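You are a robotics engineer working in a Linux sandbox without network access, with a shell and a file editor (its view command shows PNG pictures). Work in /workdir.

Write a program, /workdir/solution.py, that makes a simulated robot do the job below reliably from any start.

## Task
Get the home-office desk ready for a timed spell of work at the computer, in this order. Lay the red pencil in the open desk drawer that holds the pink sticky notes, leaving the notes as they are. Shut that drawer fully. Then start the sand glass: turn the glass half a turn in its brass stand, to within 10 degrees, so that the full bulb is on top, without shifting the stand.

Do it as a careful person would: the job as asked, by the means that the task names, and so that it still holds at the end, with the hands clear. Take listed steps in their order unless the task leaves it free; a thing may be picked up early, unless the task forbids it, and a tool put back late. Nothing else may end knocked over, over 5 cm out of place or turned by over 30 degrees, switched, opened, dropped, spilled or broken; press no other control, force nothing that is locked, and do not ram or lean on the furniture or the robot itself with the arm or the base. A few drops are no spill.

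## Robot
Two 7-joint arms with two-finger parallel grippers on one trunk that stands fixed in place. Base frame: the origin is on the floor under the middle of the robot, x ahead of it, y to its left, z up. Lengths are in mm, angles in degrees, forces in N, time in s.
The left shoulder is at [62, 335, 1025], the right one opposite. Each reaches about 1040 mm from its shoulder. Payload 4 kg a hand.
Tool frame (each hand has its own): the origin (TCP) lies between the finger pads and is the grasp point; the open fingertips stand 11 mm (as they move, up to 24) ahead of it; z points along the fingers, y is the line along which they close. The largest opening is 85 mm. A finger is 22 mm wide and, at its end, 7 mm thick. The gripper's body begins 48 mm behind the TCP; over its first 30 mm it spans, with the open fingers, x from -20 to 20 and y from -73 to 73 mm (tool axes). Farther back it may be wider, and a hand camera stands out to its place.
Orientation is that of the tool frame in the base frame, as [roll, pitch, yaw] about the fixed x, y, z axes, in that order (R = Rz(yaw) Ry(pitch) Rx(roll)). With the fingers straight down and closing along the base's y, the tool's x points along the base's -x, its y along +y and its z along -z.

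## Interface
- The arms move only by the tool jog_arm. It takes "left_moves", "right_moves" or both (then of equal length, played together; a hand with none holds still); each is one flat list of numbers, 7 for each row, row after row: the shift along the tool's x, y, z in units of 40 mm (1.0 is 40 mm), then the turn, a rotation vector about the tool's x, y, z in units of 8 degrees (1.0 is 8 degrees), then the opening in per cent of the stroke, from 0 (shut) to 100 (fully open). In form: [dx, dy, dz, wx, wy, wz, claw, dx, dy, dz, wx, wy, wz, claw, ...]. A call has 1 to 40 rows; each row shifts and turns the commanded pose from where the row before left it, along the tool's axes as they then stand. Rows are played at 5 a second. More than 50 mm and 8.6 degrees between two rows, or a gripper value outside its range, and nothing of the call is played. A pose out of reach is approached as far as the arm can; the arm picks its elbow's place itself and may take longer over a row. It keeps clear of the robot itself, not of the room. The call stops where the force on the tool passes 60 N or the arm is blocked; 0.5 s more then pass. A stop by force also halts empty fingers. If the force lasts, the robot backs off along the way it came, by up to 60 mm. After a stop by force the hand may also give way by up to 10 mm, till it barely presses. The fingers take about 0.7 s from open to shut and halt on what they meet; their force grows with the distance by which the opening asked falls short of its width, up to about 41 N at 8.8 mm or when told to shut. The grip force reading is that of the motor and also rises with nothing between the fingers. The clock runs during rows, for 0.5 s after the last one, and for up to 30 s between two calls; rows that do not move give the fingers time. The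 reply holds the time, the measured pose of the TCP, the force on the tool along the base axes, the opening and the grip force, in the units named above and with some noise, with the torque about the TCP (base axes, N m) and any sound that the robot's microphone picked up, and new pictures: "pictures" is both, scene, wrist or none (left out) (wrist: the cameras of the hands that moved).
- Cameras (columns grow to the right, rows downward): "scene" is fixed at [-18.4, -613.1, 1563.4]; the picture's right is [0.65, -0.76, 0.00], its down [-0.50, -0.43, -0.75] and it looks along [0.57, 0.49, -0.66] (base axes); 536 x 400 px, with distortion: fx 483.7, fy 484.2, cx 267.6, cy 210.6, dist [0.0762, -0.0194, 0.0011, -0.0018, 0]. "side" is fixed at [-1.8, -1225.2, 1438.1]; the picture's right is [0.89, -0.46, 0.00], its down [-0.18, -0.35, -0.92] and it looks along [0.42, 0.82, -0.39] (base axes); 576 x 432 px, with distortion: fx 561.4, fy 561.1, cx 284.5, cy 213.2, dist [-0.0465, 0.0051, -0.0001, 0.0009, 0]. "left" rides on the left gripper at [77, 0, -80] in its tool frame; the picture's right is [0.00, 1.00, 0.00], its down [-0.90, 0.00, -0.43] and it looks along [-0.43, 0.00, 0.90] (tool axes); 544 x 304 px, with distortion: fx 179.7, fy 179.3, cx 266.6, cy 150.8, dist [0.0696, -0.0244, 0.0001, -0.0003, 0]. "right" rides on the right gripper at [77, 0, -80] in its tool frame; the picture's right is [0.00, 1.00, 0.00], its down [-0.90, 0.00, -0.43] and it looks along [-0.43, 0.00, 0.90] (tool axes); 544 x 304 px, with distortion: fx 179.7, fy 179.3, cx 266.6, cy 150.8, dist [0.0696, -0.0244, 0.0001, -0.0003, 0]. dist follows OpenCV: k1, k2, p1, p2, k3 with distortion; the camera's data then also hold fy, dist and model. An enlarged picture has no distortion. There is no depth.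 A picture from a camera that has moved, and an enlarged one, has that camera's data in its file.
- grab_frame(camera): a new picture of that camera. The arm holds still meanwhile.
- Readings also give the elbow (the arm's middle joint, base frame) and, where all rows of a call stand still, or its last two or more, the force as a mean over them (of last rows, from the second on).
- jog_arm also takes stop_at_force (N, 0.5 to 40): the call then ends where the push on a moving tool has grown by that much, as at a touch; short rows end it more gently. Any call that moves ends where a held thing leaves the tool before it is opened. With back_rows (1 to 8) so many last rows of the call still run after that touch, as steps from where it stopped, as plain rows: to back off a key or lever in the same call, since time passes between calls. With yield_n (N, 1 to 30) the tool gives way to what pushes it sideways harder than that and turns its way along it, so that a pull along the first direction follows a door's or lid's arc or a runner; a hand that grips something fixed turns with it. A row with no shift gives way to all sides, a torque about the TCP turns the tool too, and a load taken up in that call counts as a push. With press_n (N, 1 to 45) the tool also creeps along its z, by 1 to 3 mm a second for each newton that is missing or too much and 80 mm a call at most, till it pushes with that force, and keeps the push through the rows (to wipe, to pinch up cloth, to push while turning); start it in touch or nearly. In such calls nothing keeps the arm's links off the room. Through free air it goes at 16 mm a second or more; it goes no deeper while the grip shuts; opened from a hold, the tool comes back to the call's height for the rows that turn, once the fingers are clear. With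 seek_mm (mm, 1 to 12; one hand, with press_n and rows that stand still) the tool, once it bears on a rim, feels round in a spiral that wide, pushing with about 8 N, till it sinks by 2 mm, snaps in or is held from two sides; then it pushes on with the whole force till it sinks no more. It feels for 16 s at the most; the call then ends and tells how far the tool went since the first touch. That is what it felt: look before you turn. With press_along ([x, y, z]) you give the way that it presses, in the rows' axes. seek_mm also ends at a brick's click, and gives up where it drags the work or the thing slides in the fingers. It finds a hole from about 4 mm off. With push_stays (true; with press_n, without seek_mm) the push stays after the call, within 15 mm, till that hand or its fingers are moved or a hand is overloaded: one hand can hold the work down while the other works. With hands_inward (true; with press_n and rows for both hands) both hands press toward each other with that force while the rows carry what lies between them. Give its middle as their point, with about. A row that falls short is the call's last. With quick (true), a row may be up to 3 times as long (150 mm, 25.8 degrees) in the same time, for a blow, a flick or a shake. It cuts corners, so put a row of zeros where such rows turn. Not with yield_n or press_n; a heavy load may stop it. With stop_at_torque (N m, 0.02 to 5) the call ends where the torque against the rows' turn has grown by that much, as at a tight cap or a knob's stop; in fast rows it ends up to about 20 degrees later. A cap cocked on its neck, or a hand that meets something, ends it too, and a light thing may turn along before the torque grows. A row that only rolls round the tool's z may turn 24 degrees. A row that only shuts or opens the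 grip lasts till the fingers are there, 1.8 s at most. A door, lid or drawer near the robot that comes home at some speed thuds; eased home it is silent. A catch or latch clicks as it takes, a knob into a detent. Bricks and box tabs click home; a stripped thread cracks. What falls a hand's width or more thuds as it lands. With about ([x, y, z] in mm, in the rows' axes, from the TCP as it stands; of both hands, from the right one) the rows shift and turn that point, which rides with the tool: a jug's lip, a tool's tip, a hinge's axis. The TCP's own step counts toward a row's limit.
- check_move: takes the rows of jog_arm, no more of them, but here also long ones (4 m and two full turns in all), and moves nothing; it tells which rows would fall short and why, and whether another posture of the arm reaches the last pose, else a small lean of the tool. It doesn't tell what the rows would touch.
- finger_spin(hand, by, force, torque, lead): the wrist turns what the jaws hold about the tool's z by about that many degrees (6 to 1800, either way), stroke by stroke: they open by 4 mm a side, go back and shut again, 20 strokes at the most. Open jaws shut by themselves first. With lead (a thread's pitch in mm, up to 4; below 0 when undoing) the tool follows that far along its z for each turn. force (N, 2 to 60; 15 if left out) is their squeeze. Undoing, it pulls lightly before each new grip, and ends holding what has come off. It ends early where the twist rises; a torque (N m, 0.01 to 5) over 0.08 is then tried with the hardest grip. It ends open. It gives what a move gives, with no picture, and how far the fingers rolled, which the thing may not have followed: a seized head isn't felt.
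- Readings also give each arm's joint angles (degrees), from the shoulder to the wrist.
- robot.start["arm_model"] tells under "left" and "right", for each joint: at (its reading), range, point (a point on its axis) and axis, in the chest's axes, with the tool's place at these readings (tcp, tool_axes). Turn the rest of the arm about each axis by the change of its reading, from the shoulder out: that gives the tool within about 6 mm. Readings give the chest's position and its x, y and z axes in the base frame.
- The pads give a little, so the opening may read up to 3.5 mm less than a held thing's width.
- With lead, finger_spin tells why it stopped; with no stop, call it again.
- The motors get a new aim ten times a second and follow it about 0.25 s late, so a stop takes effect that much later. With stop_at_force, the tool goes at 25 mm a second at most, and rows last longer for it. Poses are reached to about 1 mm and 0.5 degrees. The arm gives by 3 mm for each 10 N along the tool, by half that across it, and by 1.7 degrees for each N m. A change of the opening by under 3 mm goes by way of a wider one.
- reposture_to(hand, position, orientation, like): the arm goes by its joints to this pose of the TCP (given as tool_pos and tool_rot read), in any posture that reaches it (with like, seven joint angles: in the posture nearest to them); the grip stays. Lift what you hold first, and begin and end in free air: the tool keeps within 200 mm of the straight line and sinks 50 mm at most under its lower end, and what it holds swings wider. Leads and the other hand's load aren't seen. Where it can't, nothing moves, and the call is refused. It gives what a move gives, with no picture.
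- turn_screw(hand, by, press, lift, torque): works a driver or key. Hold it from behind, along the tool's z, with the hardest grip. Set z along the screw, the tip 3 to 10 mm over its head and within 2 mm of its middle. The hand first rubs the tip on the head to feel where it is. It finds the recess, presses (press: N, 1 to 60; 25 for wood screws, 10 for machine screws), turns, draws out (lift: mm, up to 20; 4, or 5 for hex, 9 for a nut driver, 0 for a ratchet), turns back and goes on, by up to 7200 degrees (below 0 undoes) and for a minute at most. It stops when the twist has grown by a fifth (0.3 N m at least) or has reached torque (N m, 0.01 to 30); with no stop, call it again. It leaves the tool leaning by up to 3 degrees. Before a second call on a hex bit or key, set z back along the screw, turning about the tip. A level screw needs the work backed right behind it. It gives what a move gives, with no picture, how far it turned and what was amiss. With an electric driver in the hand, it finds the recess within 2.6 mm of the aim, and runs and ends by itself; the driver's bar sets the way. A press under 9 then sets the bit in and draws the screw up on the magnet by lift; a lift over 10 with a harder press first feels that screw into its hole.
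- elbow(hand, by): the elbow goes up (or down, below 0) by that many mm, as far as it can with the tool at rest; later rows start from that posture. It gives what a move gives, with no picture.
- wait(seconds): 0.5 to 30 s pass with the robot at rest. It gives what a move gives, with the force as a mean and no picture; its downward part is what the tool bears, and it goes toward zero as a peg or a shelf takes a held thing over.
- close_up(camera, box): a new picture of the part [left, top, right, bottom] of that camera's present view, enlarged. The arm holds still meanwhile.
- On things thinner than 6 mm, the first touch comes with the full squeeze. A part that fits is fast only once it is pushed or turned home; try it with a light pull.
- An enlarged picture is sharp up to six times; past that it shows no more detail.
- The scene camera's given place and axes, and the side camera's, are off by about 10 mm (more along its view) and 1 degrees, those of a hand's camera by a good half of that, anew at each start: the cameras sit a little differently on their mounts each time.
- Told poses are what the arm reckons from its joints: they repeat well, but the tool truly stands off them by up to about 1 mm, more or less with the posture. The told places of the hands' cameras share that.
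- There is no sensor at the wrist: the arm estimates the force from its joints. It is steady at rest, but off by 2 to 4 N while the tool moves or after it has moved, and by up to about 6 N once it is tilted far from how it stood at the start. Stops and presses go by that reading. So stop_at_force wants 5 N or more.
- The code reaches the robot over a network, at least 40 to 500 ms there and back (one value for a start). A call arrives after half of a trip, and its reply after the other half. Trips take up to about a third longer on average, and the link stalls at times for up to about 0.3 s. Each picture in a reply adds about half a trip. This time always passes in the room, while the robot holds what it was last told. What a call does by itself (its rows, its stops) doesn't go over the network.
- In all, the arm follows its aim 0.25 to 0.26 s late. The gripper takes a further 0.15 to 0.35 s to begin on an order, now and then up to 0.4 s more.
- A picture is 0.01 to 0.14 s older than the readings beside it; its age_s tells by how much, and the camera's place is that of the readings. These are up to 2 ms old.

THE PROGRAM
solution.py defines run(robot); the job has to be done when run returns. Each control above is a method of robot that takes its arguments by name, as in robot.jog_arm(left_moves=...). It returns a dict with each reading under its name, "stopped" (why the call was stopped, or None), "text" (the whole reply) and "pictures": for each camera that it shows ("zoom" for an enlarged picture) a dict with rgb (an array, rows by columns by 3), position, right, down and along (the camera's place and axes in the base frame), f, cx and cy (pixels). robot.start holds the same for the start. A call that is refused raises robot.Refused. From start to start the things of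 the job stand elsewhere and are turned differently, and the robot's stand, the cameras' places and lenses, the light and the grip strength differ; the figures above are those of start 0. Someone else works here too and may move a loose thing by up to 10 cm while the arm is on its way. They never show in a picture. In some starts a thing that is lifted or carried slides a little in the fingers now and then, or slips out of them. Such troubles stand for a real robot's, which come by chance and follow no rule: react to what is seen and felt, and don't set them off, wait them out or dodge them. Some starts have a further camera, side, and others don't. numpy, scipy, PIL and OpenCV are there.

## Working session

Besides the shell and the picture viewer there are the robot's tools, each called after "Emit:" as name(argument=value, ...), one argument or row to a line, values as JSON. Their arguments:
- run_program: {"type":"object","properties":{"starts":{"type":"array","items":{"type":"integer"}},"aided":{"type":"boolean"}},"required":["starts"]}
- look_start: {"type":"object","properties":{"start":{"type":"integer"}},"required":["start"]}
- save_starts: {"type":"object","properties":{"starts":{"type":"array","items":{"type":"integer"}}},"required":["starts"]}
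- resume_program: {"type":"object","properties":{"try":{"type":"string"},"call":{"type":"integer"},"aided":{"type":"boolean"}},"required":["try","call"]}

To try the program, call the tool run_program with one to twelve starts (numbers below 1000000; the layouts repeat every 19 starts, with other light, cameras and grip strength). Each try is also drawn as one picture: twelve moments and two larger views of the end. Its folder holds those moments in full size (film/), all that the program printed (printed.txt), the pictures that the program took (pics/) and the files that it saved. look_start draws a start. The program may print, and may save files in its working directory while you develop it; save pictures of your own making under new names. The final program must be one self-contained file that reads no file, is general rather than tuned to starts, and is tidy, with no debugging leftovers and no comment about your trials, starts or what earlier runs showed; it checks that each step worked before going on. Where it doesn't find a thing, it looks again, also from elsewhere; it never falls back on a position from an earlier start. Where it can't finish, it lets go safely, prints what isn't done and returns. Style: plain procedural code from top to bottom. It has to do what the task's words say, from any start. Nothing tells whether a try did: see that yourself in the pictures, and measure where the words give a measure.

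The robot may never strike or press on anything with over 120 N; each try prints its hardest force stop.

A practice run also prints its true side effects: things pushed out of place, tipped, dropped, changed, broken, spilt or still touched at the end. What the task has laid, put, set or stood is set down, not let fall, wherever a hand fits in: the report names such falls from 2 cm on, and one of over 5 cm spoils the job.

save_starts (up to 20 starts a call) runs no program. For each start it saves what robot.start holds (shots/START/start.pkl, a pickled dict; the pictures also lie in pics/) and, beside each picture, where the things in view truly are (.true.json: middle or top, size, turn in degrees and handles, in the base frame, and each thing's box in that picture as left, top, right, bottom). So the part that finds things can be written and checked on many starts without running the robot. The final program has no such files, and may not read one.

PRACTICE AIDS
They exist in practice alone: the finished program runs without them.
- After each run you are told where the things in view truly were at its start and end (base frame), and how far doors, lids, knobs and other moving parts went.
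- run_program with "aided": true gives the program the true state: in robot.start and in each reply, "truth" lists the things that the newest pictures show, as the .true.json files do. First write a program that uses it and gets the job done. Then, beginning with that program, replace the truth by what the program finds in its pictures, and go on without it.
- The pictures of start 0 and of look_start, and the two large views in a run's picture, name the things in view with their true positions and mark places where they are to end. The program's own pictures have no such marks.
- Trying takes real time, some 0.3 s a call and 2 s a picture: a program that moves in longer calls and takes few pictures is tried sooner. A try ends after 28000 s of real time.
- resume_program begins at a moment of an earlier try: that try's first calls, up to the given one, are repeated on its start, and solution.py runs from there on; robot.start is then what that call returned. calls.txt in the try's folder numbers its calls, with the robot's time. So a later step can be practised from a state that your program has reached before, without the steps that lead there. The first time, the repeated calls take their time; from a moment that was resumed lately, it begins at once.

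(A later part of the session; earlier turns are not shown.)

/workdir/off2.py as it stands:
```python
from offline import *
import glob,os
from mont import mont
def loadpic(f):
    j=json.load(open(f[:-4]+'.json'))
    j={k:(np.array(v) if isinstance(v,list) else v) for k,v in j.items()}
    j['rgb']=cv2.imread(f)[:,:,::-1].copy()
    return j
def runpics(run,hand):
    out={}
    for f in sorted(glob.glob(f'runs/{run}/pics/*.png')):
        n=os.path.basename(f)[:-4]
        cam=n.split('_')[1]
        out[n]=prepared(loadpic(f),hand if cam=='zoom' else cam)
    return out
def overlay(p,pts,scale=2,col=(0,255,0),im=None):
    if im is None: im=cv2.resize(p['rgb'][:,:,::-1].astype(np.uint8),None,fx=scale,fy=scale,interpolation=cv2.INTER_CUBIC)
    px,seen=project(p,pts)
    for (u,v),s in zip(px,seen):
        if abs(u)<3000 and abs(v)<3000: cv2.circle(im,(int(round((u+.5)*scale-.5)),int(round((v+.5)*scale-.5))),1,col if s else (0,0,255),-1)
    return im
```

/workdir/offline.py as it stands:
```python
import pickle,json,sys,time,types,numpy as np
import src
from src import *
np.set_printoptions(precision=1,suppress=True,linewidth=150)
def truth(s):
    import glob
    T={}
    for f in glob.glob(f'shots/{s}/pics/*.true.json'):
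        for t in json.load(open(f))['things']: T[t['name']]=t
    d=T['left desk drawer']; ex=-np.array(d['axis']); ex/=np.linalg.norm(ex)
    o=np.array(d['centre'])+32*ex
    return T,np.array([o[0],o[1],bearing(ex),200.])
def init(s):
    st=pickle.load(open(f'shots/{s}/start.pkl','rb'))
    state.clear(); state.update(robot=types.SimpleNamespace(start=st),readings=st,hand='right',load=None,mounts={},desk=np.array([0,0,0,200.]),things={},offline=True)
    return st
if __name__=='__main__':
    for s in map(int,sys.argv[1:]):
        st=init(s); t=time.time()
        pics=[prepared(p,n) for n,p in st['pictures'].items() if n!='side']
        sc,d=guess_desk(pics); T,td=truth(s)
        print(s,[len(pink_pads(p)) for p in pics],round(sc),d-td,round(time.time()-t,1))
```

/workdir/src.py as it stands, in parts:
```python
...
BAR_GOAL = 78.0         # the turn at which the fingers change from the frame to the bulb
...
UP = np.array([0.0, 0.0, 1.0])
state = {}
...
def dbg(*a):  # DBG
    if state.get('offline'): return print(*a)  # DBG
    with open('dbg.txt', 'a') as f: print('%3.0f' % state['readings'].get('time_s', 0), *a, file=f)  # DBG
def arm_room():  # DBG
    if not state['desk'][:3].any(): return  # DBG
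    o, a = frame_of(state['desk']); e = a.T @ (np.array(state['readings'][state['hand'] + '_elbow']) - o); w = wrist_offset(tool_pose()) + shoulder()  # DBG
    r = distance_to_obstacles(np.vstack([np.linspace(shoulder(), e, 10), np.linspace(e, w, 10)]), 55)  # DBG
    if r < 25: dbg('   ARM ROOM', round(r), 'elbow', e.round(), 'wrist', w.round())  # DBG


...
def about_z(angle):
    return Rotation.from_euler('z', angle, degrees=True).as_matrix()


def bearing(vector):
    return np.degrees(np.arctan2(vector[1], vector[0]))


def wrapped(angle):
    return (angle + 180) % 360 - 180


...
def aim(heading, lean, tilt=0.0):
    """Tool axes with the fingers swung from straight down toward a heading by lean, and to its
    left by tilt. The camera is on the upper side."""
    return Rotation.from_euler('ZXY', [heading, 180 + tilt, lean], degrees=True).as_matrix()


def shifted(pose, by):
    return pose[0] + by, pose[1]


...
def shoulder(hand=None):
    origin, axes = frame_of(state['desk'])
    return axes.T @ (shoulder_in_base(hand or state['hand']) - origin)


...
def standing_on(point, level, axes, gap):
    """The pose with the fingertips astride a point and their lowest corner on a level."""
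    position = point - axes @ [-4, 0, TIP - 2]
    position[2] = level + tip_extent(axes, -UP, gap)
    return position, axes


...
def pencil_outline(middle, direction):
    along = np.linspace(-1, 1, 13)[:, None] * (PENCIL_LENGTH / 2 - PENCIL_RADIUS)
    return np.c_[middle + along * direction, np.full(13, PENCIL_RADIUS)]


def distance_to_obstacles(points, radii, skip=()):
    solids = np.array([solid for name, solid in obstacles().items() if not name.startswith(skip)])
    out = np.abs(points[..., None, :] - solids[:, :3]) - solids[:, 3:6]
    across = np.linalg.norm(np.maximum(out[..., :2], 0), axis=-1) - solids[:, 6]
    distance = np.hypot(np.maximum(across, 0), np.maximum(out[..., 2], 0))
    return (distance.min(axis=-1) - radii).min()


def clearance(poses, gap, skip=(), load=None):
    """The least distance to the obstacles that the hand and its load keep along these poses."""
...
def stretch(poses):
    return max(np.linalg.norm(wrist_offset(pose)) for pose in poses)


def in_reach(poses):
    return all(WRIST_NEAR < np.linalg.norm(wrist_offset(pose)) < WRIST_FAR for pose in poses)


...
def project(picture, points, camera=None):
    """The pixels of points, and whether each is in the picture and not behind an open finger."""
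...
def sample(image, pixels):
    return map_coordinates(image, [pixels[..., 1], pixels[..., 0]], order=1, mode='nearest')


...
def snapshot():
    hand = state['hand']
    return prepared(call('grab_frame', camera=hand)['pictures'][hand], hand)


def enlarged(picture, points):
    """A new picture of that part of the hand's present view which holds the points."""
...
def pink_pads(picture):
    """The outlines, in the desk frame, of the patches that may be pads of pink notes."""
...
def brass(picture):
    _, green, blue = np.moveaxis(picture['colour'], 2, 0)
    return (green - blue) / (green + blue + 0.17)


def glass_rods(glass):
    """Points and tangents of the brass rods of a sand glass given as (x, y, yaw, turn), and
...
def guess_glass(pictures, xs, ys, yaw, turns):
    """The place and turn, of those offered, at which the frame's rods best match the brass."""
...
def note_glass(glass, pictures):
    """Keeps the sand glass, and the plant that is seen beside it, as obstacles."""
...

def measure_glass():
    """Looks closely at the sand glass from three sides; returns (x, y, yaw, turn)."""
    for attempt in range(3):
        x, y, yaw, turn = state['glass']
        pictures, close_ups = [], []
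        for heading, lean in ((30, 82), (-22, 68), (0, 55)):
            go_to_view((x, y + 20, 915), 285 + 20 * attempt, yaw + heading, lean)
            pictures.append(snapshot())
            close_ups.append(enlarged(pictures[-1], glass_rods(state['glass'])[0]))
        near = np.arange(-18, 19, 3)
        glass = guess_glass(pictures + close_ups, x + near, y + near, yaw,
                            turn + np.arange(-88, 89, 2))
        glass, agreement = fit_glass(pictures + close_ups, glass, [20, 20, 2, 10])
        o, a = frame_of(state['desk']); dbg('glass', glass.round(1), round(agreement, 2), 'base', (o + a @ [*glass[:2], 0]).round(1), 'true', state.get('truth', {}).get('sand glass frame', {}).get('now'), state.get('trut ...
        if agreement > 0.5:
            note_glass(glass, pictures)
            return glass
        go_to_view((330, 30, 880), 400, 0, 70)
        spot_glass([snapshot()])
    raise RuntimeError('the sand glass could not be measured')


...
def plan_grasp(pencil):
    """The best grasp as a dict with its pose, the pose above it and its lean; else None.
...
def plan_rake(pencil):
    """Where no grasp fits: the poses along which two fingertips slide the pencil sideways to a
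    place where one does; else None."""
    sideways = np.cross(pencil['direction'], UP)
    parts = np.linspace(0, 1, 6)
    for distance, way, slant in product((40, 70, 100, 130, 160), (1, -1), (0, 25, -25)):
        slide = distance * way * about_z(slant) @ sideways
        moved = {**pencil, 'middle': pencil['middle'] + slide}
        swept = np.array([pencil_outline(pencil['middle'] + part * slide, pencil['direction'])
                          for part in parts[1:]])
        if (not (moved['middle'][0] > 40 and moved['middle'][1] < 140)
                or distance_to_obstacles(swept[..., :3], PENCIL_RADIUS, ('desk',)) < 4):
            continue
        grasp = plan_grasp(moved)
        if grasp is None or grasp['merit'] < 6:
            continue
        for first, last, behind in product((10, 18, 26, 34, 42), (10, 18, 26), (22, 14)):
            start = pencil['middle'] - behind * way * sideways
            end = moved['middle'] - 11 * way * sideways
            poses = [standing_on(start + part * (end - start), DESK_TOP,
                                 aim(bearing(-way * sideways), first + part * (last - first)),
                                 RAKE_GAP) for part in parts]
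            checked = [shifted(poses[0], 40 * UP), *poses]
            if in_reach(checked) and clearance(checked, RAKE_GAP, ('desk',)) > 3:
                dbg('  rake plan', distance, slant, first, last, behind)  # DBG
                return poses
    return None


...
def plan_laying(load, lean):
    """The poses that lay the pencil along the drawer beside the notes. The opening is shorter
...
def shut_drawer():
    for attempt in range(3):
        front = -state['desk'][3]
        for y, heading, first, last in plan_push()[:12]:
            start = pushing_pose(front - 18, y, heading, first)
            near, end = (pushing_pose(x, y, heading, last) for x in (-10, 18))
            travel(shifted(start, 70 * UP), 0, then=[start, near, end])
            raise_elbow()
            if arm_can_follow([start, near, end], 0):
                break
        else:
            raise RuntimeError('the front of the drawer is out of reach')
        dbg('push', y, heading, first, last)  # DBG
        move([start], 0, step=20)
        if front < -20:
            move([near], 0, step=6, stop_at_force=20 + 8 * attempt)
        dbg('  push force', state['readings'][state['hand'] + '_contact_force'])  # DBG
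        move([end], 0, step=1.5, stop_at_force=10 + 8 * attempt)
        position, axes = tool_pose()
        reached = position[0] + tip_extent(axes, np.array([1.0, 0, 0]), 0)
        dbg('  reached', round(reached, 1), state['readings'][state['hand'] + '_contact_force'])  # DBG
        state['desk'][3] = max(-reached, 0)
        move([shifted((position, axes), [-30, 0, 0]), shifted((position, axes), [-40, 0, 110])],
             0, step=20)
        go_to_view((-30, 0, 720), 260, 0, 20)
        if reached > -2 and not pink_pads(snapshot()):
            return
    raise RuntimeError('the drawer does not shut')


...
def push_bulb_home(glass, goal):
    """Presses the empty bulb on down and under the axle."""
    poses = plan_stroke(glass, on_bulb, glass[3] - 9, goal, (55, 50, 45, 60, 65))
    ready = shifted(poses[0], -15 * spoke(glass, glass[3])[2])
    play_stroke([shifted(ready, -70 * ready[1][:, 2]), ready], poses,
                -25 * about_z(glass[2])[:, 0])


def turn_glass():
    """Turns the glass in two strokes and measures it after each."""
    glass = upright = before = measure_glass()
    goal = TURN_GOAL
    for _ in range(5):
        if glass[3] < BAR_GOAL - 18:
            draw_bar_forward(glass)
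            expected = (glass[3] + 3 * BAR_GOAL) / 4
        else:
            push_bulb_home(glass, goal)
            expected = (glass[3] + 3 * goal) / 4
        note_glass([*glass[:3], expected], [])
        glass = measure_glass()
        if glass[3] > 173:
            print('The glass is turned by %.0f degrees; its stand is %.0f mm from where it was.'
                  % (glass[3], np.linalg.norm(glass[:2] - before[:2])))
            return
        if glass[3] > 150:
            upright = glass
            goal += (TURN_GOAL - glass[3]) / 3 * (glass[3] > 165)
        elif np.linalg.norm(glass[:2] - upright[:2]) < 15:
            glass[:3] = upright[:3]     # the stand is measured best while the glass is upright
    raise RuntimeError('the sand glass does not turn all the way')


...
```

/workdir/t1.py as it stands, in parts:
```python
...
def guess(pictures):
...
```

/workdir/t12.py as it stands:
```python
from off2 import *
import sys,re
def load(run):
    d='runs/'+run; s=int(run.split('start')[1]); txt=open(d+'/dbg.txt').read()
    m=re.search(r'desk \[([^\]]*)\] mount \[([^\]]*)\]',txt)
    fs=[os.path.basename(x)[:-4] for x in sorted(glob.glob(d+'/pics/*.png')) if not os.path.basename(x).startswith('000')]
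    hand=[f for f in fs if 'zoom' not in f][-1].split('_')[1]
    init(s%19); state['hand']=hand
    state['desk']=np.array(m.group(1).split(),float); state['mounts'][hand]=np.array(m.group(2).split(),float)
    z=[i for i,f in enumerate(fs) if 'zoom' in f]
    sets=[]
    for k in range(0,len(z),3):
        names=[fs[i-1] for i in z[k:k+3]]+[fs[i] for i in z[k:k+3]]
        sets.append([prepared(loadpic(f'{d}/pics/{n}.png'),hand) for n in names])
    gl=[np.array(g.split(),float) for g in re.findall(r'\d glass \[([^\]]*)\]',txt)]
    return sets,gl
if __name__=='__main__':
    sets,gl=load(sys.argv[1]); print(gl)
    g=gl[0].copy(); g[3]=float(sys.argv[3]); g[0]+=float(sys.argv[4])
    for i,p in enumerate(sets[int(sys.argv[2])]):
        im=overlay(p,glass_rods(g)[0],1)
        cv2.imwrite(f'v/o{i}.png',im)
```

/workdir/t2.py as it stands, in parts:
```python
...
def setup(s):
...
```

```bash
cd /workdir && python3 - <<'E'
s=open('src.py').read()
s=s.replace('''def measure_glass():
    """Looks closely at the sand glass from three sides; returns (x, y, yaw, turn)."""
    for attempt in range(3):
        x, y, yaw, turn = state['glass']
        pictures, close_ups = [], []
''','''def measure_glass(earlier_turn):
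    """Looks closely at the sand glass from three sides; returns (x, y, yaw, turn). The frame
    looks the same after half a turn, so the turn is sought from its earlier one on."""
    turns = np.arange(earlier_turn - 10, min(earlier_turn + 160, 188), 2)
    for attempt in range(3):
        x, y, yaw, _ = state['glass']
        points, _, high = glass_rods(state['glass'])
        pictures, close_ups = [], []
''')
s=s.replace("enlarged(pictures[-1], glass_rods(state['glass'])[0])","enlarged(pictures[-1], points[high])")
s=s.replace("""        glass = guess_glass(pictures + close_ups, x + near, y + near, yaw,
                            turn + np.arange(-88, 89, 2))
""","""        glass = guess_glass(pictures + close_ups, x + near, y + near, yaw, turns)
""")
s=s.replace("glass = upright = before = measure_glass()","glass = upright = before = measure_glass(0)")
s=s.replace("""            expected = (glass[3] + 3 * BAR_GOAL) / 4
        else:
            push_bulb_home(glass, goal)
            expected = (glass[3] + 3 * goal) / 4
        note_glass([*glass[:3], expected], [])
        glass = measure_glass()
""","""            note_glass([*glass[:3], BAR_GOAL], [])
        else:
            push_bulb_home(glass, goal)
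            note_glass([*glass[:3], goal], [])
        glass = measure_glass(glass[3])
""")
open('src.py','w').write(s)
E
cat > t14.py <<'E'
from t12 import *
def margin(pictures,x,y,yaw,turns):
    near=np.arange(-18,19,3); places=np.array(list(product(x+near,y+near,[0])),float)
    scores=np.zeros((len(turns),len(places)))
    for picture in pictures:
        width = 2 * round(picture['f'] / 70) + 1
        thin = cv2.morphologyEx(brass(picture), cv2.MORPH_TOPHAT, np.ones((width, width), np.uint8))
        thin = gaussian_filter(np.clip(thin, 0.02, 0.09) - 0.02, width / 7)
        for row, turn in enumerate(turns):
            points, _, high = glass_rods((0, 0, yaw, turn))
            pixels, seen = project(picture, points[high] + places[:, None])
            scores[row] += (sample(thin, pixels) * seen).sum(axis=1)
    r,p=np.unravel_index(scores.argmax(),scores.shape)
    far=(np.abs(turns-turns[r])[:,None]>15)|(np.linalg.norm(places-places[p],axis=1)>14)[None]
    r2,p2=np.unravel_index((scores*far).argmax(),scores.shape)
    return '%.2f (%d vs %d %s)'%(scores.max()/scores[r2,p2],turns[r],turns[r2],(places[p2]-[x,y,0])[:2].round())
for d in sorted(glob.glob('runs/01[35]_start*')):
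    run=os.path.basename(d)
    if 'on_bar' not in open(d+'/dbg.txt').read(): continue
    sets,gl=load(run); out=''
    for k,(pics,e) in enumerate(zip(sets[:3],(0,0,78))):
        if '51234' in run and k==2: continue
        out+=' | '+margin(pics,*gl[0][:3],np.arange(e-10,min(e+160,188),2))
    print(run[4:],out)
E
time python3 t14.py
```

```text
start23  | 1.22 (0 vs 6 [15. -3.]) | 1.32 (78 vs 58 [0. 0.]) | 1.23 (178 vs 184 [15. -3.])
start26  | 1.38 (0 vs -8 [-15.   3.]) | 1.64 (78 vs 76 [15.  3.]) | 1.40 (176 vs 182 [15.  3.])
start30  | 1.36 (0 vs -8 [-15.   0.]) | 1.39 (80 vs 54 [-6.  3.]) | 1.28 (176 vs 168 [-15.   3.])
start35  | 1.40 (0 vs -8 [-15.   0.]) | 1.57 (78 vs 54 [0. 6.]) | 1.38 (178 vs 184 [15.  0.])
start39  | 1.30 (0 vs -8 [-15.   3.]) | 1.48 (80 vs 74 [12.  3.]) | 1.23 (178 vs 170 [-15.   3.])
start48  | 1.34 (0 vs -8 [-15.   0.]) | 1.44 (80 vs 54 [-6.  6.]) | 1.20 (176 vs 168 [-15.   3.])
start49  | 1.37 (0 vs -8 [-15.   0.]) | 1.45 (80 vs 76 [9. 0.]) | 1.22 (178 vs 170 [-15.   0.])
start1007  | 1.23 (-2 vs 4 [12.  3.]) | 1.32 (78 vs 74 [15.  3.]) | 1.26 (176 vs 182 [12.  3.])
start120455  | 1.34 (0 vs -8 [-15.   0.]) | 1.40 (78 vs 74 [15.  0.]) | 1.42 (176 vs 184 [15.  0.])
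start2348  | 1.32 (0 vs -8 [-15.   0.]) | 1.42 (80 vs 80 [12.  0.]) | 1.27 (178 vs 170 [-15.   3.])
start333333  | 1.35 (0 vs -8 [-15.   0.]) | 1.47 (78 vs 74 [15.  0.]) | 1.37 (178 vs 184 [15.  0.])
start481516  | 1.25 (0 vs -8 [-15.   0.]) | 1.46 (80 vs 80 [9. 3.]) | 1.23 (178 vs 170 [-15.   3.])
start51234  | 1.36 (0 vs -8 [-15.   0.]) | 1.32 (80 vs 54 [-6.  6.])
start77001  | 1.42 (0 vs -8 [-15.   0.]) | 1.43 (78 vs 74 [15.  0.]) | 1.42 (178 vs 184 [15.  0.])
start999001  | 1.25 (0 vs -8 [-12.  -3.]) | 1.28 (80 vs 74 [18. -3.]) | 1.19 (178 vs 170 [-9. -3.])
real	0m27.551s
user	0m27.553s
sys	0m0.172s
```

```bash
cd /workdir && for d in $(ls -d runs/009* runs/01[235]_start*); do s=${d##*start}; echo "$((s%19)) $s $(grep -o 'pencil \[[^]]*\] base[^]]*\] [-0-9.]*' $d/dbg.txt | sed 's/ base[^]]*\]//; s/pencil//; s/754. *//' | head -3 | tr -d '\n') R $(grep -o 'reached [-0-9.]*' $d/dbg.txt | cut -d' ' -f2 | tr '\n' ' ')"; done | sort -n; cat t2.py
```

```text
0 1007  [ 10.5  35.3 ] -81.4 R 0.6 
0 19  [ 13.6  21.5 ] -82.2 R 2.5 
0 999001  [ 13.3  21.8 ] -81.5 R 2.9 
1 20  [175.9 -30.  ] -158.8 [261.5 -63.5 ] -159.5 R 0.8 
1 39  [176.3 -29.2 ] -159.2 [148.7  66.6 ] -157.2 R 2.6 
2 21  [127.7 -82.3 ] 43.1 [ 98.  -19.2 ] -138.5 R 
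2 40  [128.6 -81.7 ] 43.6 [ 69.9 -63.6 ] -138.1 R 2.2 
3 22  [ 115.4 -152.4  ] -168.9 R 1.6 
4 23  [121.1 -54.8 ] -110.5 [ 58.2  59.4 ] -110.6 R 1.3 
5 24  [  41.6 -236.2  ] -95.0 R 1.7 
6 25  [152.3 144.3 ] 165.6 [150.2 142.8 ] 165.2 [150.  142.7 ] 165.2 R 
7 26  [ 69.4 -83.3 ] 158.9 R 2.6 
8 27  [148.6 123.6 ] 94.2 R 2.6 
9 28  [140.7 -23.5 ] -53.6 R 2.4 
10 29  [174.4 119.8 ] 153.6 [101.7 104.  ] 152.6 R 3.4 
10 48  [173.2 120.7 ] 153.9 R 4.1 
10 51234  [174.6 120.  ] 153.5 R 1.5 
11 2348  [159.6 -72.8 ] -89.4 R 2.1 
11 30  [159.8 -72.8 ] -89.5 [258.4 -88.6 ] 92.0 R 3.0 
11 30  [167.2 -78.9 ] -85.5 [162.3 -73.2 ] -86.1 [162.7 -73.3 ] -86.0 R 
11 49  [158.4 -71.7 ] -89.7 R 3.8 
12 31  [156.1 -33.5 ] -166.7 [ 74.5  -7.4 ] -165.0 R 3.4 
13 32  [178.6  29.9 ] 85.1 R -1.0 
13 77001  [182.1  40.8 ] 86.8 R 2.1 
14 120455  [ 96.6  57.6 ] 168.2 [ 77.1 -14.5 ] 168.4 R 2.4 
14 33  [ 96.5  57.2 ] 167.9 [133.2 -20.8 ] 172.1 R -1.3 
15 34  [174.7 -79.6 ] -169.4 R 1.4 
16 333333  [215.6  -5.2 ] -106.9 R 2.7 
16 35  [215.5  -5.5 ] -107.1 R 3.4 
17 36  [142.6 -26.8 ] 150.8 R 2.5 
18 37  [142.1 -33.8 ] 171.3 R 2.7 
18 481516  [153.8 -35.6 ] 171.2 R 2.8 
from offline import *
def setup(s):
    st=init(s); T,d=truth(s); state['desk']=d.copy()
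    o,a=frame_of(d); L=lambda p:a.T@(np.array(p,float)-o)
    state['hand']=nearer_hand([350,60,895])
    g=L(T['sand glass frame']['pivot']); g[1]=L(T['sand glass frame']['centre'])[1]
    glass=np.array([g[0],g[1],0,0.])
    note_glass(glass,[])
    state['things']['plant']=column(g[0]-68,g[1]-80,42,870)
    state['things']['notes 0']=block(-128,-52,-38,38,647)
    state['things']['notes 1']=block(-65,31,33,122,647)
    p=T['pencil']; yaw=np.radians(p['yaw']-d[2])
    pencil={'middle':L(p['centre']),'direction':np.array([np.cos(yaw),np.sin(yaw),0]),'length':139,'level':750.}
    return pencil,glass
if __name__=='__main__':
  for s in map(int,sys.argv[1:]):
    pencil,glass=setup(s); t=time.time()
    g=plan_grasp(pencil)
    print('==',s,state['hand'],shoulder(),pencil['middle'],round(bearing(pencil['direction'])),g and g['dbg'],round(time.time()-t,1)); t=time.time()
    if g:
        pos,ax=g['pose']; load=(ax.T@(pencil['middle']-pos)*[1,0,1],ax.T@pencil['direction'])
        try: plan_laying(load,g['lean'])
        except RuntimeError as e: print('  !!',e)
    else:
        r=plan_rake(pencil); print('  rake',r and (r[0][0],r[1][0]))
    print('  t',round(time.time()-t,1),'push',plan_push()[:2],round(time.time()-t,1))
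    for f,a,b,l in((on_bar,-6,78,(55,60,64,68,72)),(on_bulb,69,176,(55,50,45,60,65))):
        try: plan_stroke(glass,f,a,b,l)
        except RuntimeError as e: print('  !!',e)
```

```bash
cd /workdir && python3 - <<'E'
s=open('src.py').read()
s=s.replace("if reached > -2 and not pink_pads(snapshot()):","if reached > -2 - 2.5 * attempt and not pink_pads(snapshot()):")
open('src.py','w').write(s)
E
cat > t15.py <<'E'
from t2 import *
import src
src.dbg=lambda *a:None
for s in map(int,sys.argv[1:]):
    rng=np.random.default_rng(s)
    pencil,glass=setup(s); n=0; res=[]; t=time.time()
    while n<24:
        a=rng.uniform(0,2*np.pi); r=rng.uniform(50,100)
        p={**pencil,'middle':pencil['middle']+[r*np.cos(a),r*np.sin(a),0],'direction':about_z(rng.uniform(-4,4))@pencil['direction']}
        o=pencil_outline(p['middle'],p['direction'])[:,:3]
        if p['middle'][0]<5 or p['middle'][1]>170 or o[:,1].max()>205 or o[:,0].min()<-40 or distance_to_obstacles(o,4,('desk','side'))<2: continue
        n+=1
        g=plan_grasp(p)
        if g:
            pos,ax=g['pose']; load=(ax.T@(p['middle']-pos)*[1,0,1],ax.T@p['direction'])
            try: 
                if n%3==0 or g['dbg'][1:4]!=(15,0,0): plan_laying(load,g['lean'])
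                res.append('.')
            except RuntimeError as e: res.append('L%s'%(g['dbg'],))
        elif plan_rake(p): res.append('r')
        else: res.append('X%s'%p['middle'][:2].round())
    print(s,pencil['middle'][:2].round(),round(bearing(pencil['direction'])),''.join(res),round(time.time()-t),flush=True)
E
(OMP_NUM_THREADS=1 python3 t15.py 0 1 2 3 4 5 6 7 8 9 > a.log 2>&1 &) ; OMP_NUM_THREADS=1 python3 t15.py 10 11 12 13 14 15 16 17 18 > b.log 2>&1; sleep 30; cat a.log b.log
```

```text
0 [10. 27.] -82 ........................ 10
1 [177. -32.] 156 ........................ 9
2 [128. -79.] -136 ........................ 11
3 [ 115. -149.] 11 ....X[ 179. -160.]................... 10
4 [113. -57.] -156 X[184. -84.]X[ 132. -113.]rrX[191. -87.]rX[178. -75.]rrrrX[ 165. -103.]X[ 140. -115.]rrrX[167. -88.]X[ 132. -136.]rX[  71. -111.]rrrr 3
5 [  38. -238.] -95 ................X[  44. -329.]..X[  49. -287.].... 14
6 [151. 142.] 165 ..X[250. 148.]..............r.r.r.r 8
7 [ 60. -80.] -21 ........................ 7
8 [147. 115.] -86 ........................ 15
9 [140. -28.] -54 ........................ 10
10 [167. 122.] -26 ..........r............. 12
11 [156. -66.] -90 ........................ 8
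12 [157. -36.] 149 ........................ 13
13 [178.  35.] -93 ........................ 18
14 [97. 57.] 168 .................r.r.... 11
15 [163. -80.] 10 X[ 131. -165.]....................X[ 120. -163.].. 12
16 [214.  -2.] -107 ...r..r.........X[263.  29.].rX[283.  65.].... 17
17 [133. -23.] -29 ........................ 13
18 [142. -33.] -9 ........................ 9
```

```bash
cd /workdir && cat > t16.py <<'E'
from t2 import *
import src
def loose(pencil):
    out=[]
    outward = bearing(pencil['middle'] - shoulder())
    for way,lean,tilt,off,gap in product((1,-1),(5,15,30,45),(0,5,-5,9,-9),(0,30,-30,55,-55,70,-70),(24,18)):
        heading = bearing(way * pencil['direction'])
        if abs(wrapped(heading-outward))>115: continue
        pose = standing_on(pencil['middle'] + off * pencil['direction'], pencil['level'], aim(heading, lean, tilt), gap)
        above = shifted(pose, 35 * UP - 35 * pose[1][:, 2])
        if not in_reach([pose, above]): continue
        room = clearance([above, shifted(pose, 14 * UP), shifted(pose, UP)], gap, ('desk',))
        if room>3: out.append((round(float(room),1),round(heading),lean,tilt,off*way,gap))
    return sorted(out,key=lambda o:-min(o[0],10)+.6*abs(o[3])+.03*abs(o[4])+(o[5]<24)*3)[:3]
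for s,pts in {3:[(179,-160)],4:[(184,-84),(132,-113),(191,-87),(165,-103),(132,-136),(71,-111)],5:[(44,-329),(49,-287)],6:[(250,148)],15:[(131,-165),(120,-163)],16:[(263,29),(283,65)]}.items():
    pencil,glass=setup(s); print(s,shoulder().round(),glass[:2].round())
    for q in pts:
        p={**pencil,'middle':np.array([*q,754.])}
        print('  ',q,round(distance_to_obstacles(pencil_outline(p['middle'],p['direction'])[:,:3],4,('desk','side'))),loose(p))
E
python3 t16.py
```

```text
3 [-523.  -37. 1025.] [335.  74.]
   (179, -160) 1 [(20.5, 11, 15, 0, 55, 24), (16.4, 11, 30, 0, 55, 24), (10.7, 11, 45, 0, 55, 24)]
4 [-309.  692. 1025.] [366.  74.]
   (184, -84) 14 []
   (132, -113) 32 []
   (191, -87) 12 []
   (165, -103) 40 []
   (132, -136) 11 []
   (71, -111) 48 []
5 [-476.  282. 1025.] [367.  33.]
   (44, -329) 12 [(3.4, -95, 45, 0, 70, 24), (6.0, -95, 45, 0, 70, 18), (4.8, -95, 45, 0, 55, 18)]
   (49, -287) 7 []
6 [-431.  331. 1025.] [367.  43.]
   (250, 148) 3 []
15 [-472.   19. 1025.] [336.  74.]
   (131, -165) 1 [(3.6, 10, 45, 0, -70, 24), (5.7, 10, 5, 0, 70, 18), (5.6, 10, 15, 0, 70, 18)]
   (120, -163) 5 [(4.8, 10, 5, 0, 70, 24), (7.7, 10, 5, 0, 70, 18), (7.6, 10, 15, 0, 70, 18)]
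16 [-530. -238. 1025.] [367.  32.]
   (263, 29) 11 []
   (283, 65) 7 []
```

```bash
cd /workdir && python3 - <<'E'
s=open('src.py').read()
s=s.replace("product((40, 70, 100, 130, 160), (1, -1), (0, 25, -25))","product(range(40, 251, 30), (1, -1), (0, 25, -25))")
s=s.replace("""        for first, last, behind in product((10, 18, 26, 34, 42), (10, 18, 26), (22, 14)):
            start = pencil['middle'] - behind * way * sideways
            end = moved['middle'] - 11 * way * sideways
""","""        for off, first, last, behind in product((0, 18, -18), range(10, 51, 8), (10, 18, 26),
                                                (22, 14)):
            start = pencil['middle'] + off * pencil['direction'] - behind * way * sideways
            end = moved['middle'] + off * pencil['direction'] - 11 * way * sideways
""")
s=s.replace("dbg('  rake plan', distance, slant, first, last, behind)","dbg('  rake plan', distance, slant, first, last, behind, off)")
open('src.py','w').write(s)
E
cat > t17.py <<'E'
from t2 import *
for s,pts in {3:[(179,-160)],4:[(184,-84),(132,-113),(191,-87),(165,-103),(132,-136),(71,-111),(178,-75)],5:[(44,-329),(49,-287)],6:[(250,148)],15:[(131,-165),(120,-163)],16:[(263,29),(283,65)]}.items():
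    pencil,glass=setup(s); print(s,shoulder().round(),glass[:2].round())
    for q in pts:
        p={**pencil,'middle':np.array([*q,754.])}; t=time.time()
        g=plan_grasp(p)
        r=None if g else plan_rake(p)
        print('  ',q,g and g['dbg'],r and round(stretch(r)),round(time.time()-t,1))
E
python3 t17.py
```

```text
3 [-523.  -37. 1025.] [335.  74.]
  rake plan 70 0 50 26 14 0
   (179, -160) None 669 1.2
4 [-309.  692. 1025.] [366.  74.]
  rake plan 190 0 42 10 14 0
   (184, -84) None 717 0.1
  rake plan 190 0 42 10 14 0
   (132, -113) None 714 0.1
  rake plan 220 0 50 10 22 0
   (191, -87) None 702 0.1
  rake plan 190 0 50 10 22 0
   (165, -103) None 700 0.2
  rake plan 220 0 50 10 22 0
   (132, -136) None 711 0.2
  rake plan 190 -25 42 10 22 0
   (71, -111) None 692 0.2
  rake plan 190 0 42 10 22 0
   (178, -75) None 715 0.2
5 [-476.  282. 1025.] [367.  33.]
   (44, -329) None None 0.1
   (49, -287) None None 0.1
6 [-431.  331. 1025.] [367.  43.]
  rake plan 40 -25 42 18 14 18
   (250, 148) None 717 0.2
15 [-472.   19. 1025.] [336.  74.]
   (131, -165) None None 4.8
  rake plan 70 0 50 26 14 18
   (120, -163) None 576 0.9
16 [-530. -238. 1025.] [367.  32.]
  rake plan 70 0 42 26 22 -18
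   (263, 29) None 699 0.2
  rake plan 70 0 42 26 14 0
   (283, 65) None 719 0.1
```

```bash
cd /workdir && sed -e 's/range(10, 51, 8), (10, 18, 26),/(50, 42, 34), (10, 18, 26),/; s/^\( *\)(22, 14)):/\1(14, 22)):/; s/product(range(40, 251, 30), (1, -1), (0, 25, -25))/product((160, 130, 100), (1, -1), (-25, 0, 25))/' src.py > solution.py && cat >> solution.py <<'E'


def shut_drawer():
    raise RuntimeError('test ends')
E
diff src.py solution.py
```

```text
906c906
<     for distance, way, slant in product(range(40, 251, 30), (1, -1), (0, 25, -25)):
---
>     for distance, way, slant in product((160, 130, 100), (1, -1), (-25, 0, 25)):
917,918c917,918
<         for off, first, last, behind in product((0, 18, -18), range(10, 51, 8), (10, 18, 26),
<                                                 (22, 14)):
---
>         for off, first, last, behind in product((0, 18, -18), (50, 42, 34), (10, 18, 26),
>                                                 (14, 22)):
1318a1319,1322
> 
> 
> def shut_drawer():
>     raise RuntimeError('test ends')
```

Emit:
run_program(
  starts=[4,23,6],
)

```text
start 4: the program ran to its end; ended at 127 s after 55 calls; force stops 0; side effects: none; picture: runs/016_start4/film.png
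truly, at the start (base frame, mm): pencil middle [887.0, 104.0, 754.0], turned -111.0 degrees; left desk drawer floor top [744.0, 42.0, 637.0], turned -45.0 degrees; left desk drawer middle [744.0, 42.0, 656.0], slid to 200.0 (shut 0.0, open 320.0); sand glass frame middle [973.0, 376.0, 895.0], turned to 0.0 degrees (shut 0.0, open 180.0)
truly, at the end (base frame, mm): pencil middle [775.0, -35.0, 641.0], turned 45.0 degrees; left desk drawer floor top [744.0, 42.0, 637.0], turned -45.0 degrees; left desk drawer middle [744.0, 42.0, 656.0], slid to 200.0 (shut 0.0, open 320.0); sand glass frame middle [973.0, 376.0, 895.0], turned to 0.0 degrees (shut 0.0, open 180.0); sticky notes middle [700.0, -7.0, 642.0], turned -45.0 degrees; sticky notes middle [697.0, 109.0, 642.0], turned -28.0 degrees; ctrl key middle [973.0, -20.0, 761.0], slid to -0.0 (shut 0.0, open 2.0); alt key middle [990.0, -37.0, 761.0], slid to -0.0 (shut 0.0, open 2.0); shift key middle [995.0, -12.0, 761.0], slid to -0.0 (shut 0.0, open 2.0); caps key middle [1006.0, 6.0, 761.0], slid to -0.0 (shut 0.0, open 2.0); z key middle [1017.0, -34.0, 761.0], slid to -0.0 (shut 0.0, open 2.0); a key middle [1025.0, -13.0, 761.0], slid to -0.0 (shut 0.0, open 2.0); tab key middle [1018.0, 22.0, 761.0], slid to -0.0 (shut 0.0, open 2.0); x key middle [1031.0, -48.0, 761.0], slid to -0.0 (shut 0.0, open 2.0); space key middle [1037.0, -83.0, 761.0], slid to -0.0 (shut 0.0, open 2.0); s key middle [1038.0, -27.0, 761.0], slid to -0.0 (shut 0.0, open 2.0)
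truly, parts that move: left desk drawer slides from 0 (shut) to 320 (open) mm: 200 at the start, 200 to 200 on the way, 200 at the end; sand glass frame turns from 0 (shut) to 180 (open) degrees: 0 at the start, 0 to 0 on the way, 0 at the end; ctrl key slides from 0 (shut) to 2 (open) mm: -0 at the start, -0 to -0 on the way, -0 at the end; alt key slides from 0 (shut) to 2 (open) mm: -0 at the start, -0 to -0 on the way, -0 at the end; shift key slides from 0 (shut) to 2 (open) mm: -0 at the start, -0 to -0 on the way, -0 at the end; caps key slides from 0 (shut) to 2 (open) mm: -0 at the start, -0 to -0 on the way, -0 at the end; tab key slides from 0 (shut) to 2 (open) mm: -0 at the start, -0 to -0 on the way, -0 at the end; z key slides from 0 (shut) to 2 (open) mm: -0 at the start, -0 to -0 on the way, -0 at the end
Stopped: test ends. Not done: shut the drawer; turn the sand glass.

start 23: the program ran to its end; ended at 112 s after 55 calls; force stops 0; side effects: none; picture: runs/016_start23/film.png
truly, at the start (base frame, mm): pencil middle [887.0, 104.0, 754.0], turned -111.0 degrees; left desk drawer floor top [744.0, 42.0, 637.0], turned -45.0 degrees; left desk drawer middle [744.0, 42.0, 656.0], slid to 200.0 (shut 0.0, open 320.0); sand glass frame middle [973.0, 376.0, 895.0], turned to 0.0 degrees (shut 0.0, open 180.0)
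truly, at the end (base frame, mm): pencil middle [774.0, -49.0, 641.0], turned -135.0 degrees; left desk drawer floor top [744.0, 42.0, 637.0], turned -45.0 degrees; left desk drawer middle [744.0, 42.0, 656.0], slid to 200.0 (shut 0.0, open 320.0); sand glass frame middle [973.0, 376.0, 895.0], turned to 0.0 degrees (shut 0.0, open 180.0); sticky notes middle [700.0, -7.0, 642.0], turned -45.0 degrees; sticky notes middle [697.0, 109.0, 642.0], turned -28.0 degrees; ctrl key middle [973.0, -20.0, 761.0], slid to -0.0 (shut 0.0, open 2.0); alt key middle [990.0, -37.0, 761.0], slid to -0.0 (shut 0.0, open 2.0); shift key middle [995.0, -12.0, 761.0], slid to -0.0 (shut 0.0, open 2.0); caps key middle [1006.0, 6.0, 761.0], slid to -0.0 (shut 0.0, open 2.0); z key middle [1017.0, -34.0, 761.0], slid to -0.0 (shut 0.0, open 2.0); a key middle [1025.0, -13.0, 761.0], slid to -0.0 (shut 0.0, open 2.0); tab key middle [1018.0, 22.0, 761.0], slid to -0.0 (shut 0.0, open 2.0); x key middle [1031.0, -48.0, 761.0], slid to -0.0 (shut 0.0, open 2.0); space key middle [1037.0, -83.0, 761.0], slid to -0.0 (shut 0.0, open 2.0); s key middle [1038.0, -27.0, 761.0], slid to -0.0 (shut 0.0, open 2.0)
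truly, parts that move: left desk drawer slides from 0 (shut) to 320 (open) mm: 200 at the start, 200 to 200 on the way, 200 at the end; sand glass frame turns from 0 (shut) to 180 (open) degrees: 0 at the start, 0 to 0 on the way, 0 at the end; ctrl key slides from 0 (shut) to 2 (open) mm: -0 at the start, -0 to -0 on the way, -0 at the end; alt key slides from 0 (shut) to 2 (open) mm: -0 at the start, -0 to -0 on the way, -0 at the end; shift key slides from 0 (shut) to 2 (open) mm: -0 at the start, -0 to -0 on the way, -0 at the end; caps key slides from 0 (shut) to 2 (open) mm: -0 at the start, -0 to -0 on the way, -0 at the end; z key slides from 0 (shut) to 2 (open) mm: -0 at the start, -0 to -0 on the way, -0 at the end; tab key slides from 0 (shut) to 2 (open) mm: -0 at the start, -0 to -0 on the way, -0 at the end
Stopped: test ends. Not done: shut the drawer; turn the sand glass.

start 6: the program ran to its end; ended at 107 s after 55 calls; force stops 0; side effects: none; picture: runs/016_start6/film.png
truly, at the start (base frame, mm): pencil middle [638.0, 145.0, 754.0], turned 165.0 degrees; left desk drawer floor top [455.0, 3.0, 637.0], turned -90.0 degrees; left desk drawer middle [455.0, 3.0, 656.0], slid to 200.0 (shut 0.0, open 320.0); sand glass frame middle [854.0, 46.0, 895.0], turned to 0.0 degrees (shut 0.0, open 180.0); ctrl key middle [574.0, -202.0, 761.0], slid to -0.0 (shut 0.0, open 2.0); alt key middle [574.0, -227.0, 761.0], slid to -0.0 (shut 0.0, open 2.0); shift key middle [594.0, -212.0, 761.0], slid to -0.0 (shut 0.0, open 2.0); caps key middle [615.0, -207.0, 761.0], slid to -0.0 (shut 0.0, open 2.0); z key middle [594.0, -244.0, 761.0], slid to -0.0 (shut 0.0, open 2.0); tab key middle [635.0, -205.0, 761.0], slid to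 -0.0 (shut 0.0, open 2.0); a key middle [615.0, -234.0, 761.0], slid to -0.0 (shut 0.0, open 2.0); x key middle [594.0, -263.0, 761.0], slid to -0.0 (shut 0.0, open 2.0); q key middle [635.0, -229.0, 761.0], slid to -0.0 (shut 0.0, open 2.0); one key middle [656.0, -200.0, 761.0], slid to -0.0 (shut 0.0, open 2.0); s key middle [615.0, -254.0, 761.0], slid to -0.0 (shut 0.0, open 2.0); space key middle [574.0, -292.0, 761.0], slid to -0.0 (shut 0.0, open 2.0)
truly, at the end (base frame, mm): pencil middle [412.0, -75.0, 641.0], turned -180.0 degrees; left desk drawer floor top [455.0, 3.0, 637.0], turned -90.0 degrees; left desk drawer middle [455.0, 3.0, 656.0], slid to 200.0 (shut 0.0, open 320.0); sand glass frame middle [854.0, 46.0, 895.0], turned to 0.0 degrees (shut 0.0, open 180.0); sticky notes middle [390.0, 0.0, 642.0], turned -90.0 degrees; sticky notes middle [470.0, 84.0, 642.0], turned -73.0 degrees; ctrl key middle [574.0, -202.0, 761.0], slid to -0.0 (shut 0.0, open 2.0); alt key middle [574.0, -227.0, 761.0], slid to -0.0 (shut 0.0, open 2.0); shift key middle [594.0, -212.0, 761.0], slid to -0.0 (shut 0.0, open 2.0); z key middle [594.0, -244.0, 761.0], slid to -0.0 (shut 0.0, open 2.0); caps key middle [615.0, -207.0, 761.0], slid to -0.0 (shut 0.0, open 2.0); x key middle [594.0, -263.0, 761.0], slid to -0.0 (shut 0.0, open 2.0); space key middle [574.0, -292.0, 761.0], slid to -0.0 (shut 0.0, open 2.0); a key middle [615.0, -234.0, 761.0], slid to -0.0 (shut 0.0, open 2.0); tab key middle [635.0, -205.0, 761.0], slid to -0.0 (shut 0.0, open 2.0); c key middle [594.0, -283.0, 761.0], slid to -0.0 (shut 0.0, open 2.0)
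truly, parts that move: left desk drawer slides from 0 (shut) to 320 (open) mm: 200 at the start, 200 to 200 on the way, 200 at the end; sand glass frame turns from 0 (shut) to 180 (open) degrees: 0 at the start, 0 to 0 on the way, 0 at the end; ctrl key slides from 0 (shut) to 2 (open) mm: -0 at the start, -0 to -0 on the way, -0 at the end; alt key slides from 0 (shut) to 2 (open) mm: -0 at the start, -0 to -0 on the way, -0 at the end; shift key slides from 0 (shut) to 2 (open) mm: -0 at the start, -0 to -0 on the way, -0 at the end; caps key slides from 0 (shut) to 2 (open) mm: -0 at the start, -0 to -0 on the way, -0 at the end; z key slides from 0 (shut) to 2 (open) mm: -0 at the start, -0 to -0 on the way, -0 at the end; tab key slides from 0 (shut) to 2 (open) mm: -0 at the start, -0 to -0 on the way, -0 at the end
Stopped: test ends. Not done: shut the drawer; turn the sand glass.
```

```bash
cd /workdir && cp src.py solution.py; for s in 4 23 6; do echo == $s; sed -n '/pencil \[/,/gap/p' runs/016_start$s/dbg.txt | cut -c1-150; done
```

```text
== 4
 44 pencil [121.1 -55.1 754. ] base [889.4 110.1 754. ] -110.6 158 None
 44   rake plan 160 -25 50 10 22 0
 51    short by [ 2.  -0.4  0.3] [5.5, 66.4, -16.7, 61.9, 54.8, 5.0, -37.8]
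 54   seen: along 20.4 side 0.9 askew 0.004 length 122
 56    ARM ROOM 20 elbow [ -69.  380. 1182.] wrist [ 26. 154. 985.]
 59   touch at -2.1
 59   seen: along 1.6 side 0.8 askew 0.002 length 161
 74 pencil [ 60.5  69.1 754. ] base [758.9 155.5 754. ] -97.6 137 (-142, 15, 3, 0, 43.9, 709)
 83   seen: along -10.2 side 0.1 askew 0.002 length 159
 88   touch at -0.3
 88   seen: along -10.2 side 0.1 askew 0.004 length 160
 90   gap 7.6
== 23
 40 pencil [111.2 -59.7 754. ] base [886.3  99.9 754. ] -110.5 135 None
 40   rake plan 160 -25 50 10 14 0
 51   seen: along -10.7 side 0.9 askew 0.0 length 160
 52    ARM ROOM 21 elbow [ -77.  379. 1190.] wrist [ 14. 156. 988.]
 55   touch at -1.9
 55   seen: along -11.0 side 1.2 askew 0.002 length 162
 68 pencil [ 67.5  78.  754. ] base [757.9 166.2 754. ] -103.7 136 (31, 15, -3, 0, 51.5, 708)
 75   seen: along -9.7 side 0.4 askew 0.003 length 159
 79   touch at -0.1
 79   seen: along -8.9 side 0.1 askew 0.0 length 162
 81   gap 6.6
== 6
 41 pencil [158.8 141.4 754. ] base [644.4 144.5 754. ] 164.6 157 None
 41   rake plan 160 -25 50 10 14 0
 48   seen: along -0.3 side 2.4 askew 0.005 length 161
 52   touch at -1.8
 52   seen: along -0.9 side 2.1 askew 0.003 length 163
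 66 pencil [ 97.5  10.2 754. ] base [583.1  13.2 754. ] 177.8 135 (-2, 15, 0, 0, 93.9, 552)
 70   seen: along -9.5 side 1.0 askew 0.0 length 159
 74   touch at 0.3
 74   seen: along -9.5 side 0.3 askew 0.0 length 163
 76   gap 6.8
```

View /workdir/runs/016_start4/film.png

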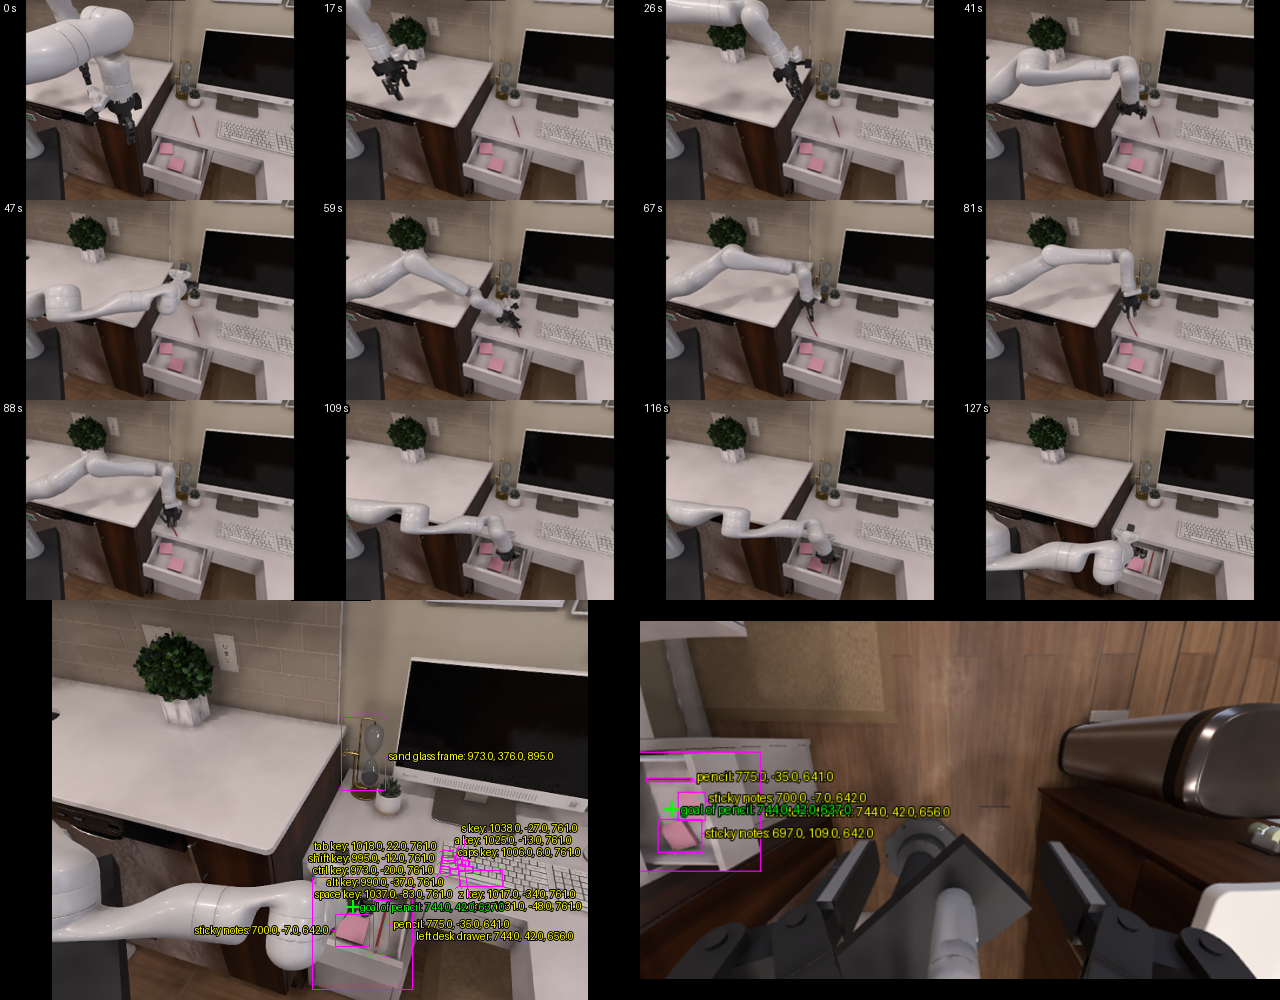

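```bash
cd /workdir && sed -i 's/if r < 25: dbg/if r < 40: dbg/' src.py && cat > exp3.py <<'E'


def once(name):
    first = name not in state
    state[name] = True
    return first

_pink = pink_pads
def pink_pads(picture):
    if picture['camera'] in ('scene', 'side') or any(picture['rgb'] is p['rgb'] for p in state['robot'].start['pictures'].values()):
        return []
    if state['desk'][3] < 10 and once('p'):
        return [1]
    return _pink(picture)

_fit = fit_desk
def fit_desk(pictures):
    return _fit(pictures) * (0.5 if once('f') else 1)

_fitg = fit_glass
def fit_glass(pictures, guess, spread):
    glass, agreement = _fitg(pictures, guess, spread)
    return glass, agreement * (0.1 if once('g%d%d' % (len(pictures), guess[3] > 50)) else 1)

_bulb = push_bulb_home
def push_bulb_home(glass, goal):
    _bulb(glass, 158 if once('b') else goal)

_bar = draw_bar_forward
def draw_bar_forward(glass):
    global BAR_GOAL
    BAR_GOAL = 45 if once('r') else 78
    _bar(glass)
    BAR_GOAL = 78

_look = look_at_load
def look_at_load(load):
    if state['desk'][0] > 580 and state['desk'][2] < 20:
        raise RuntimeError('test')
    return _look(load)
E
cat src.py exp3.py > solution.py
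```

```text
(no output)
```

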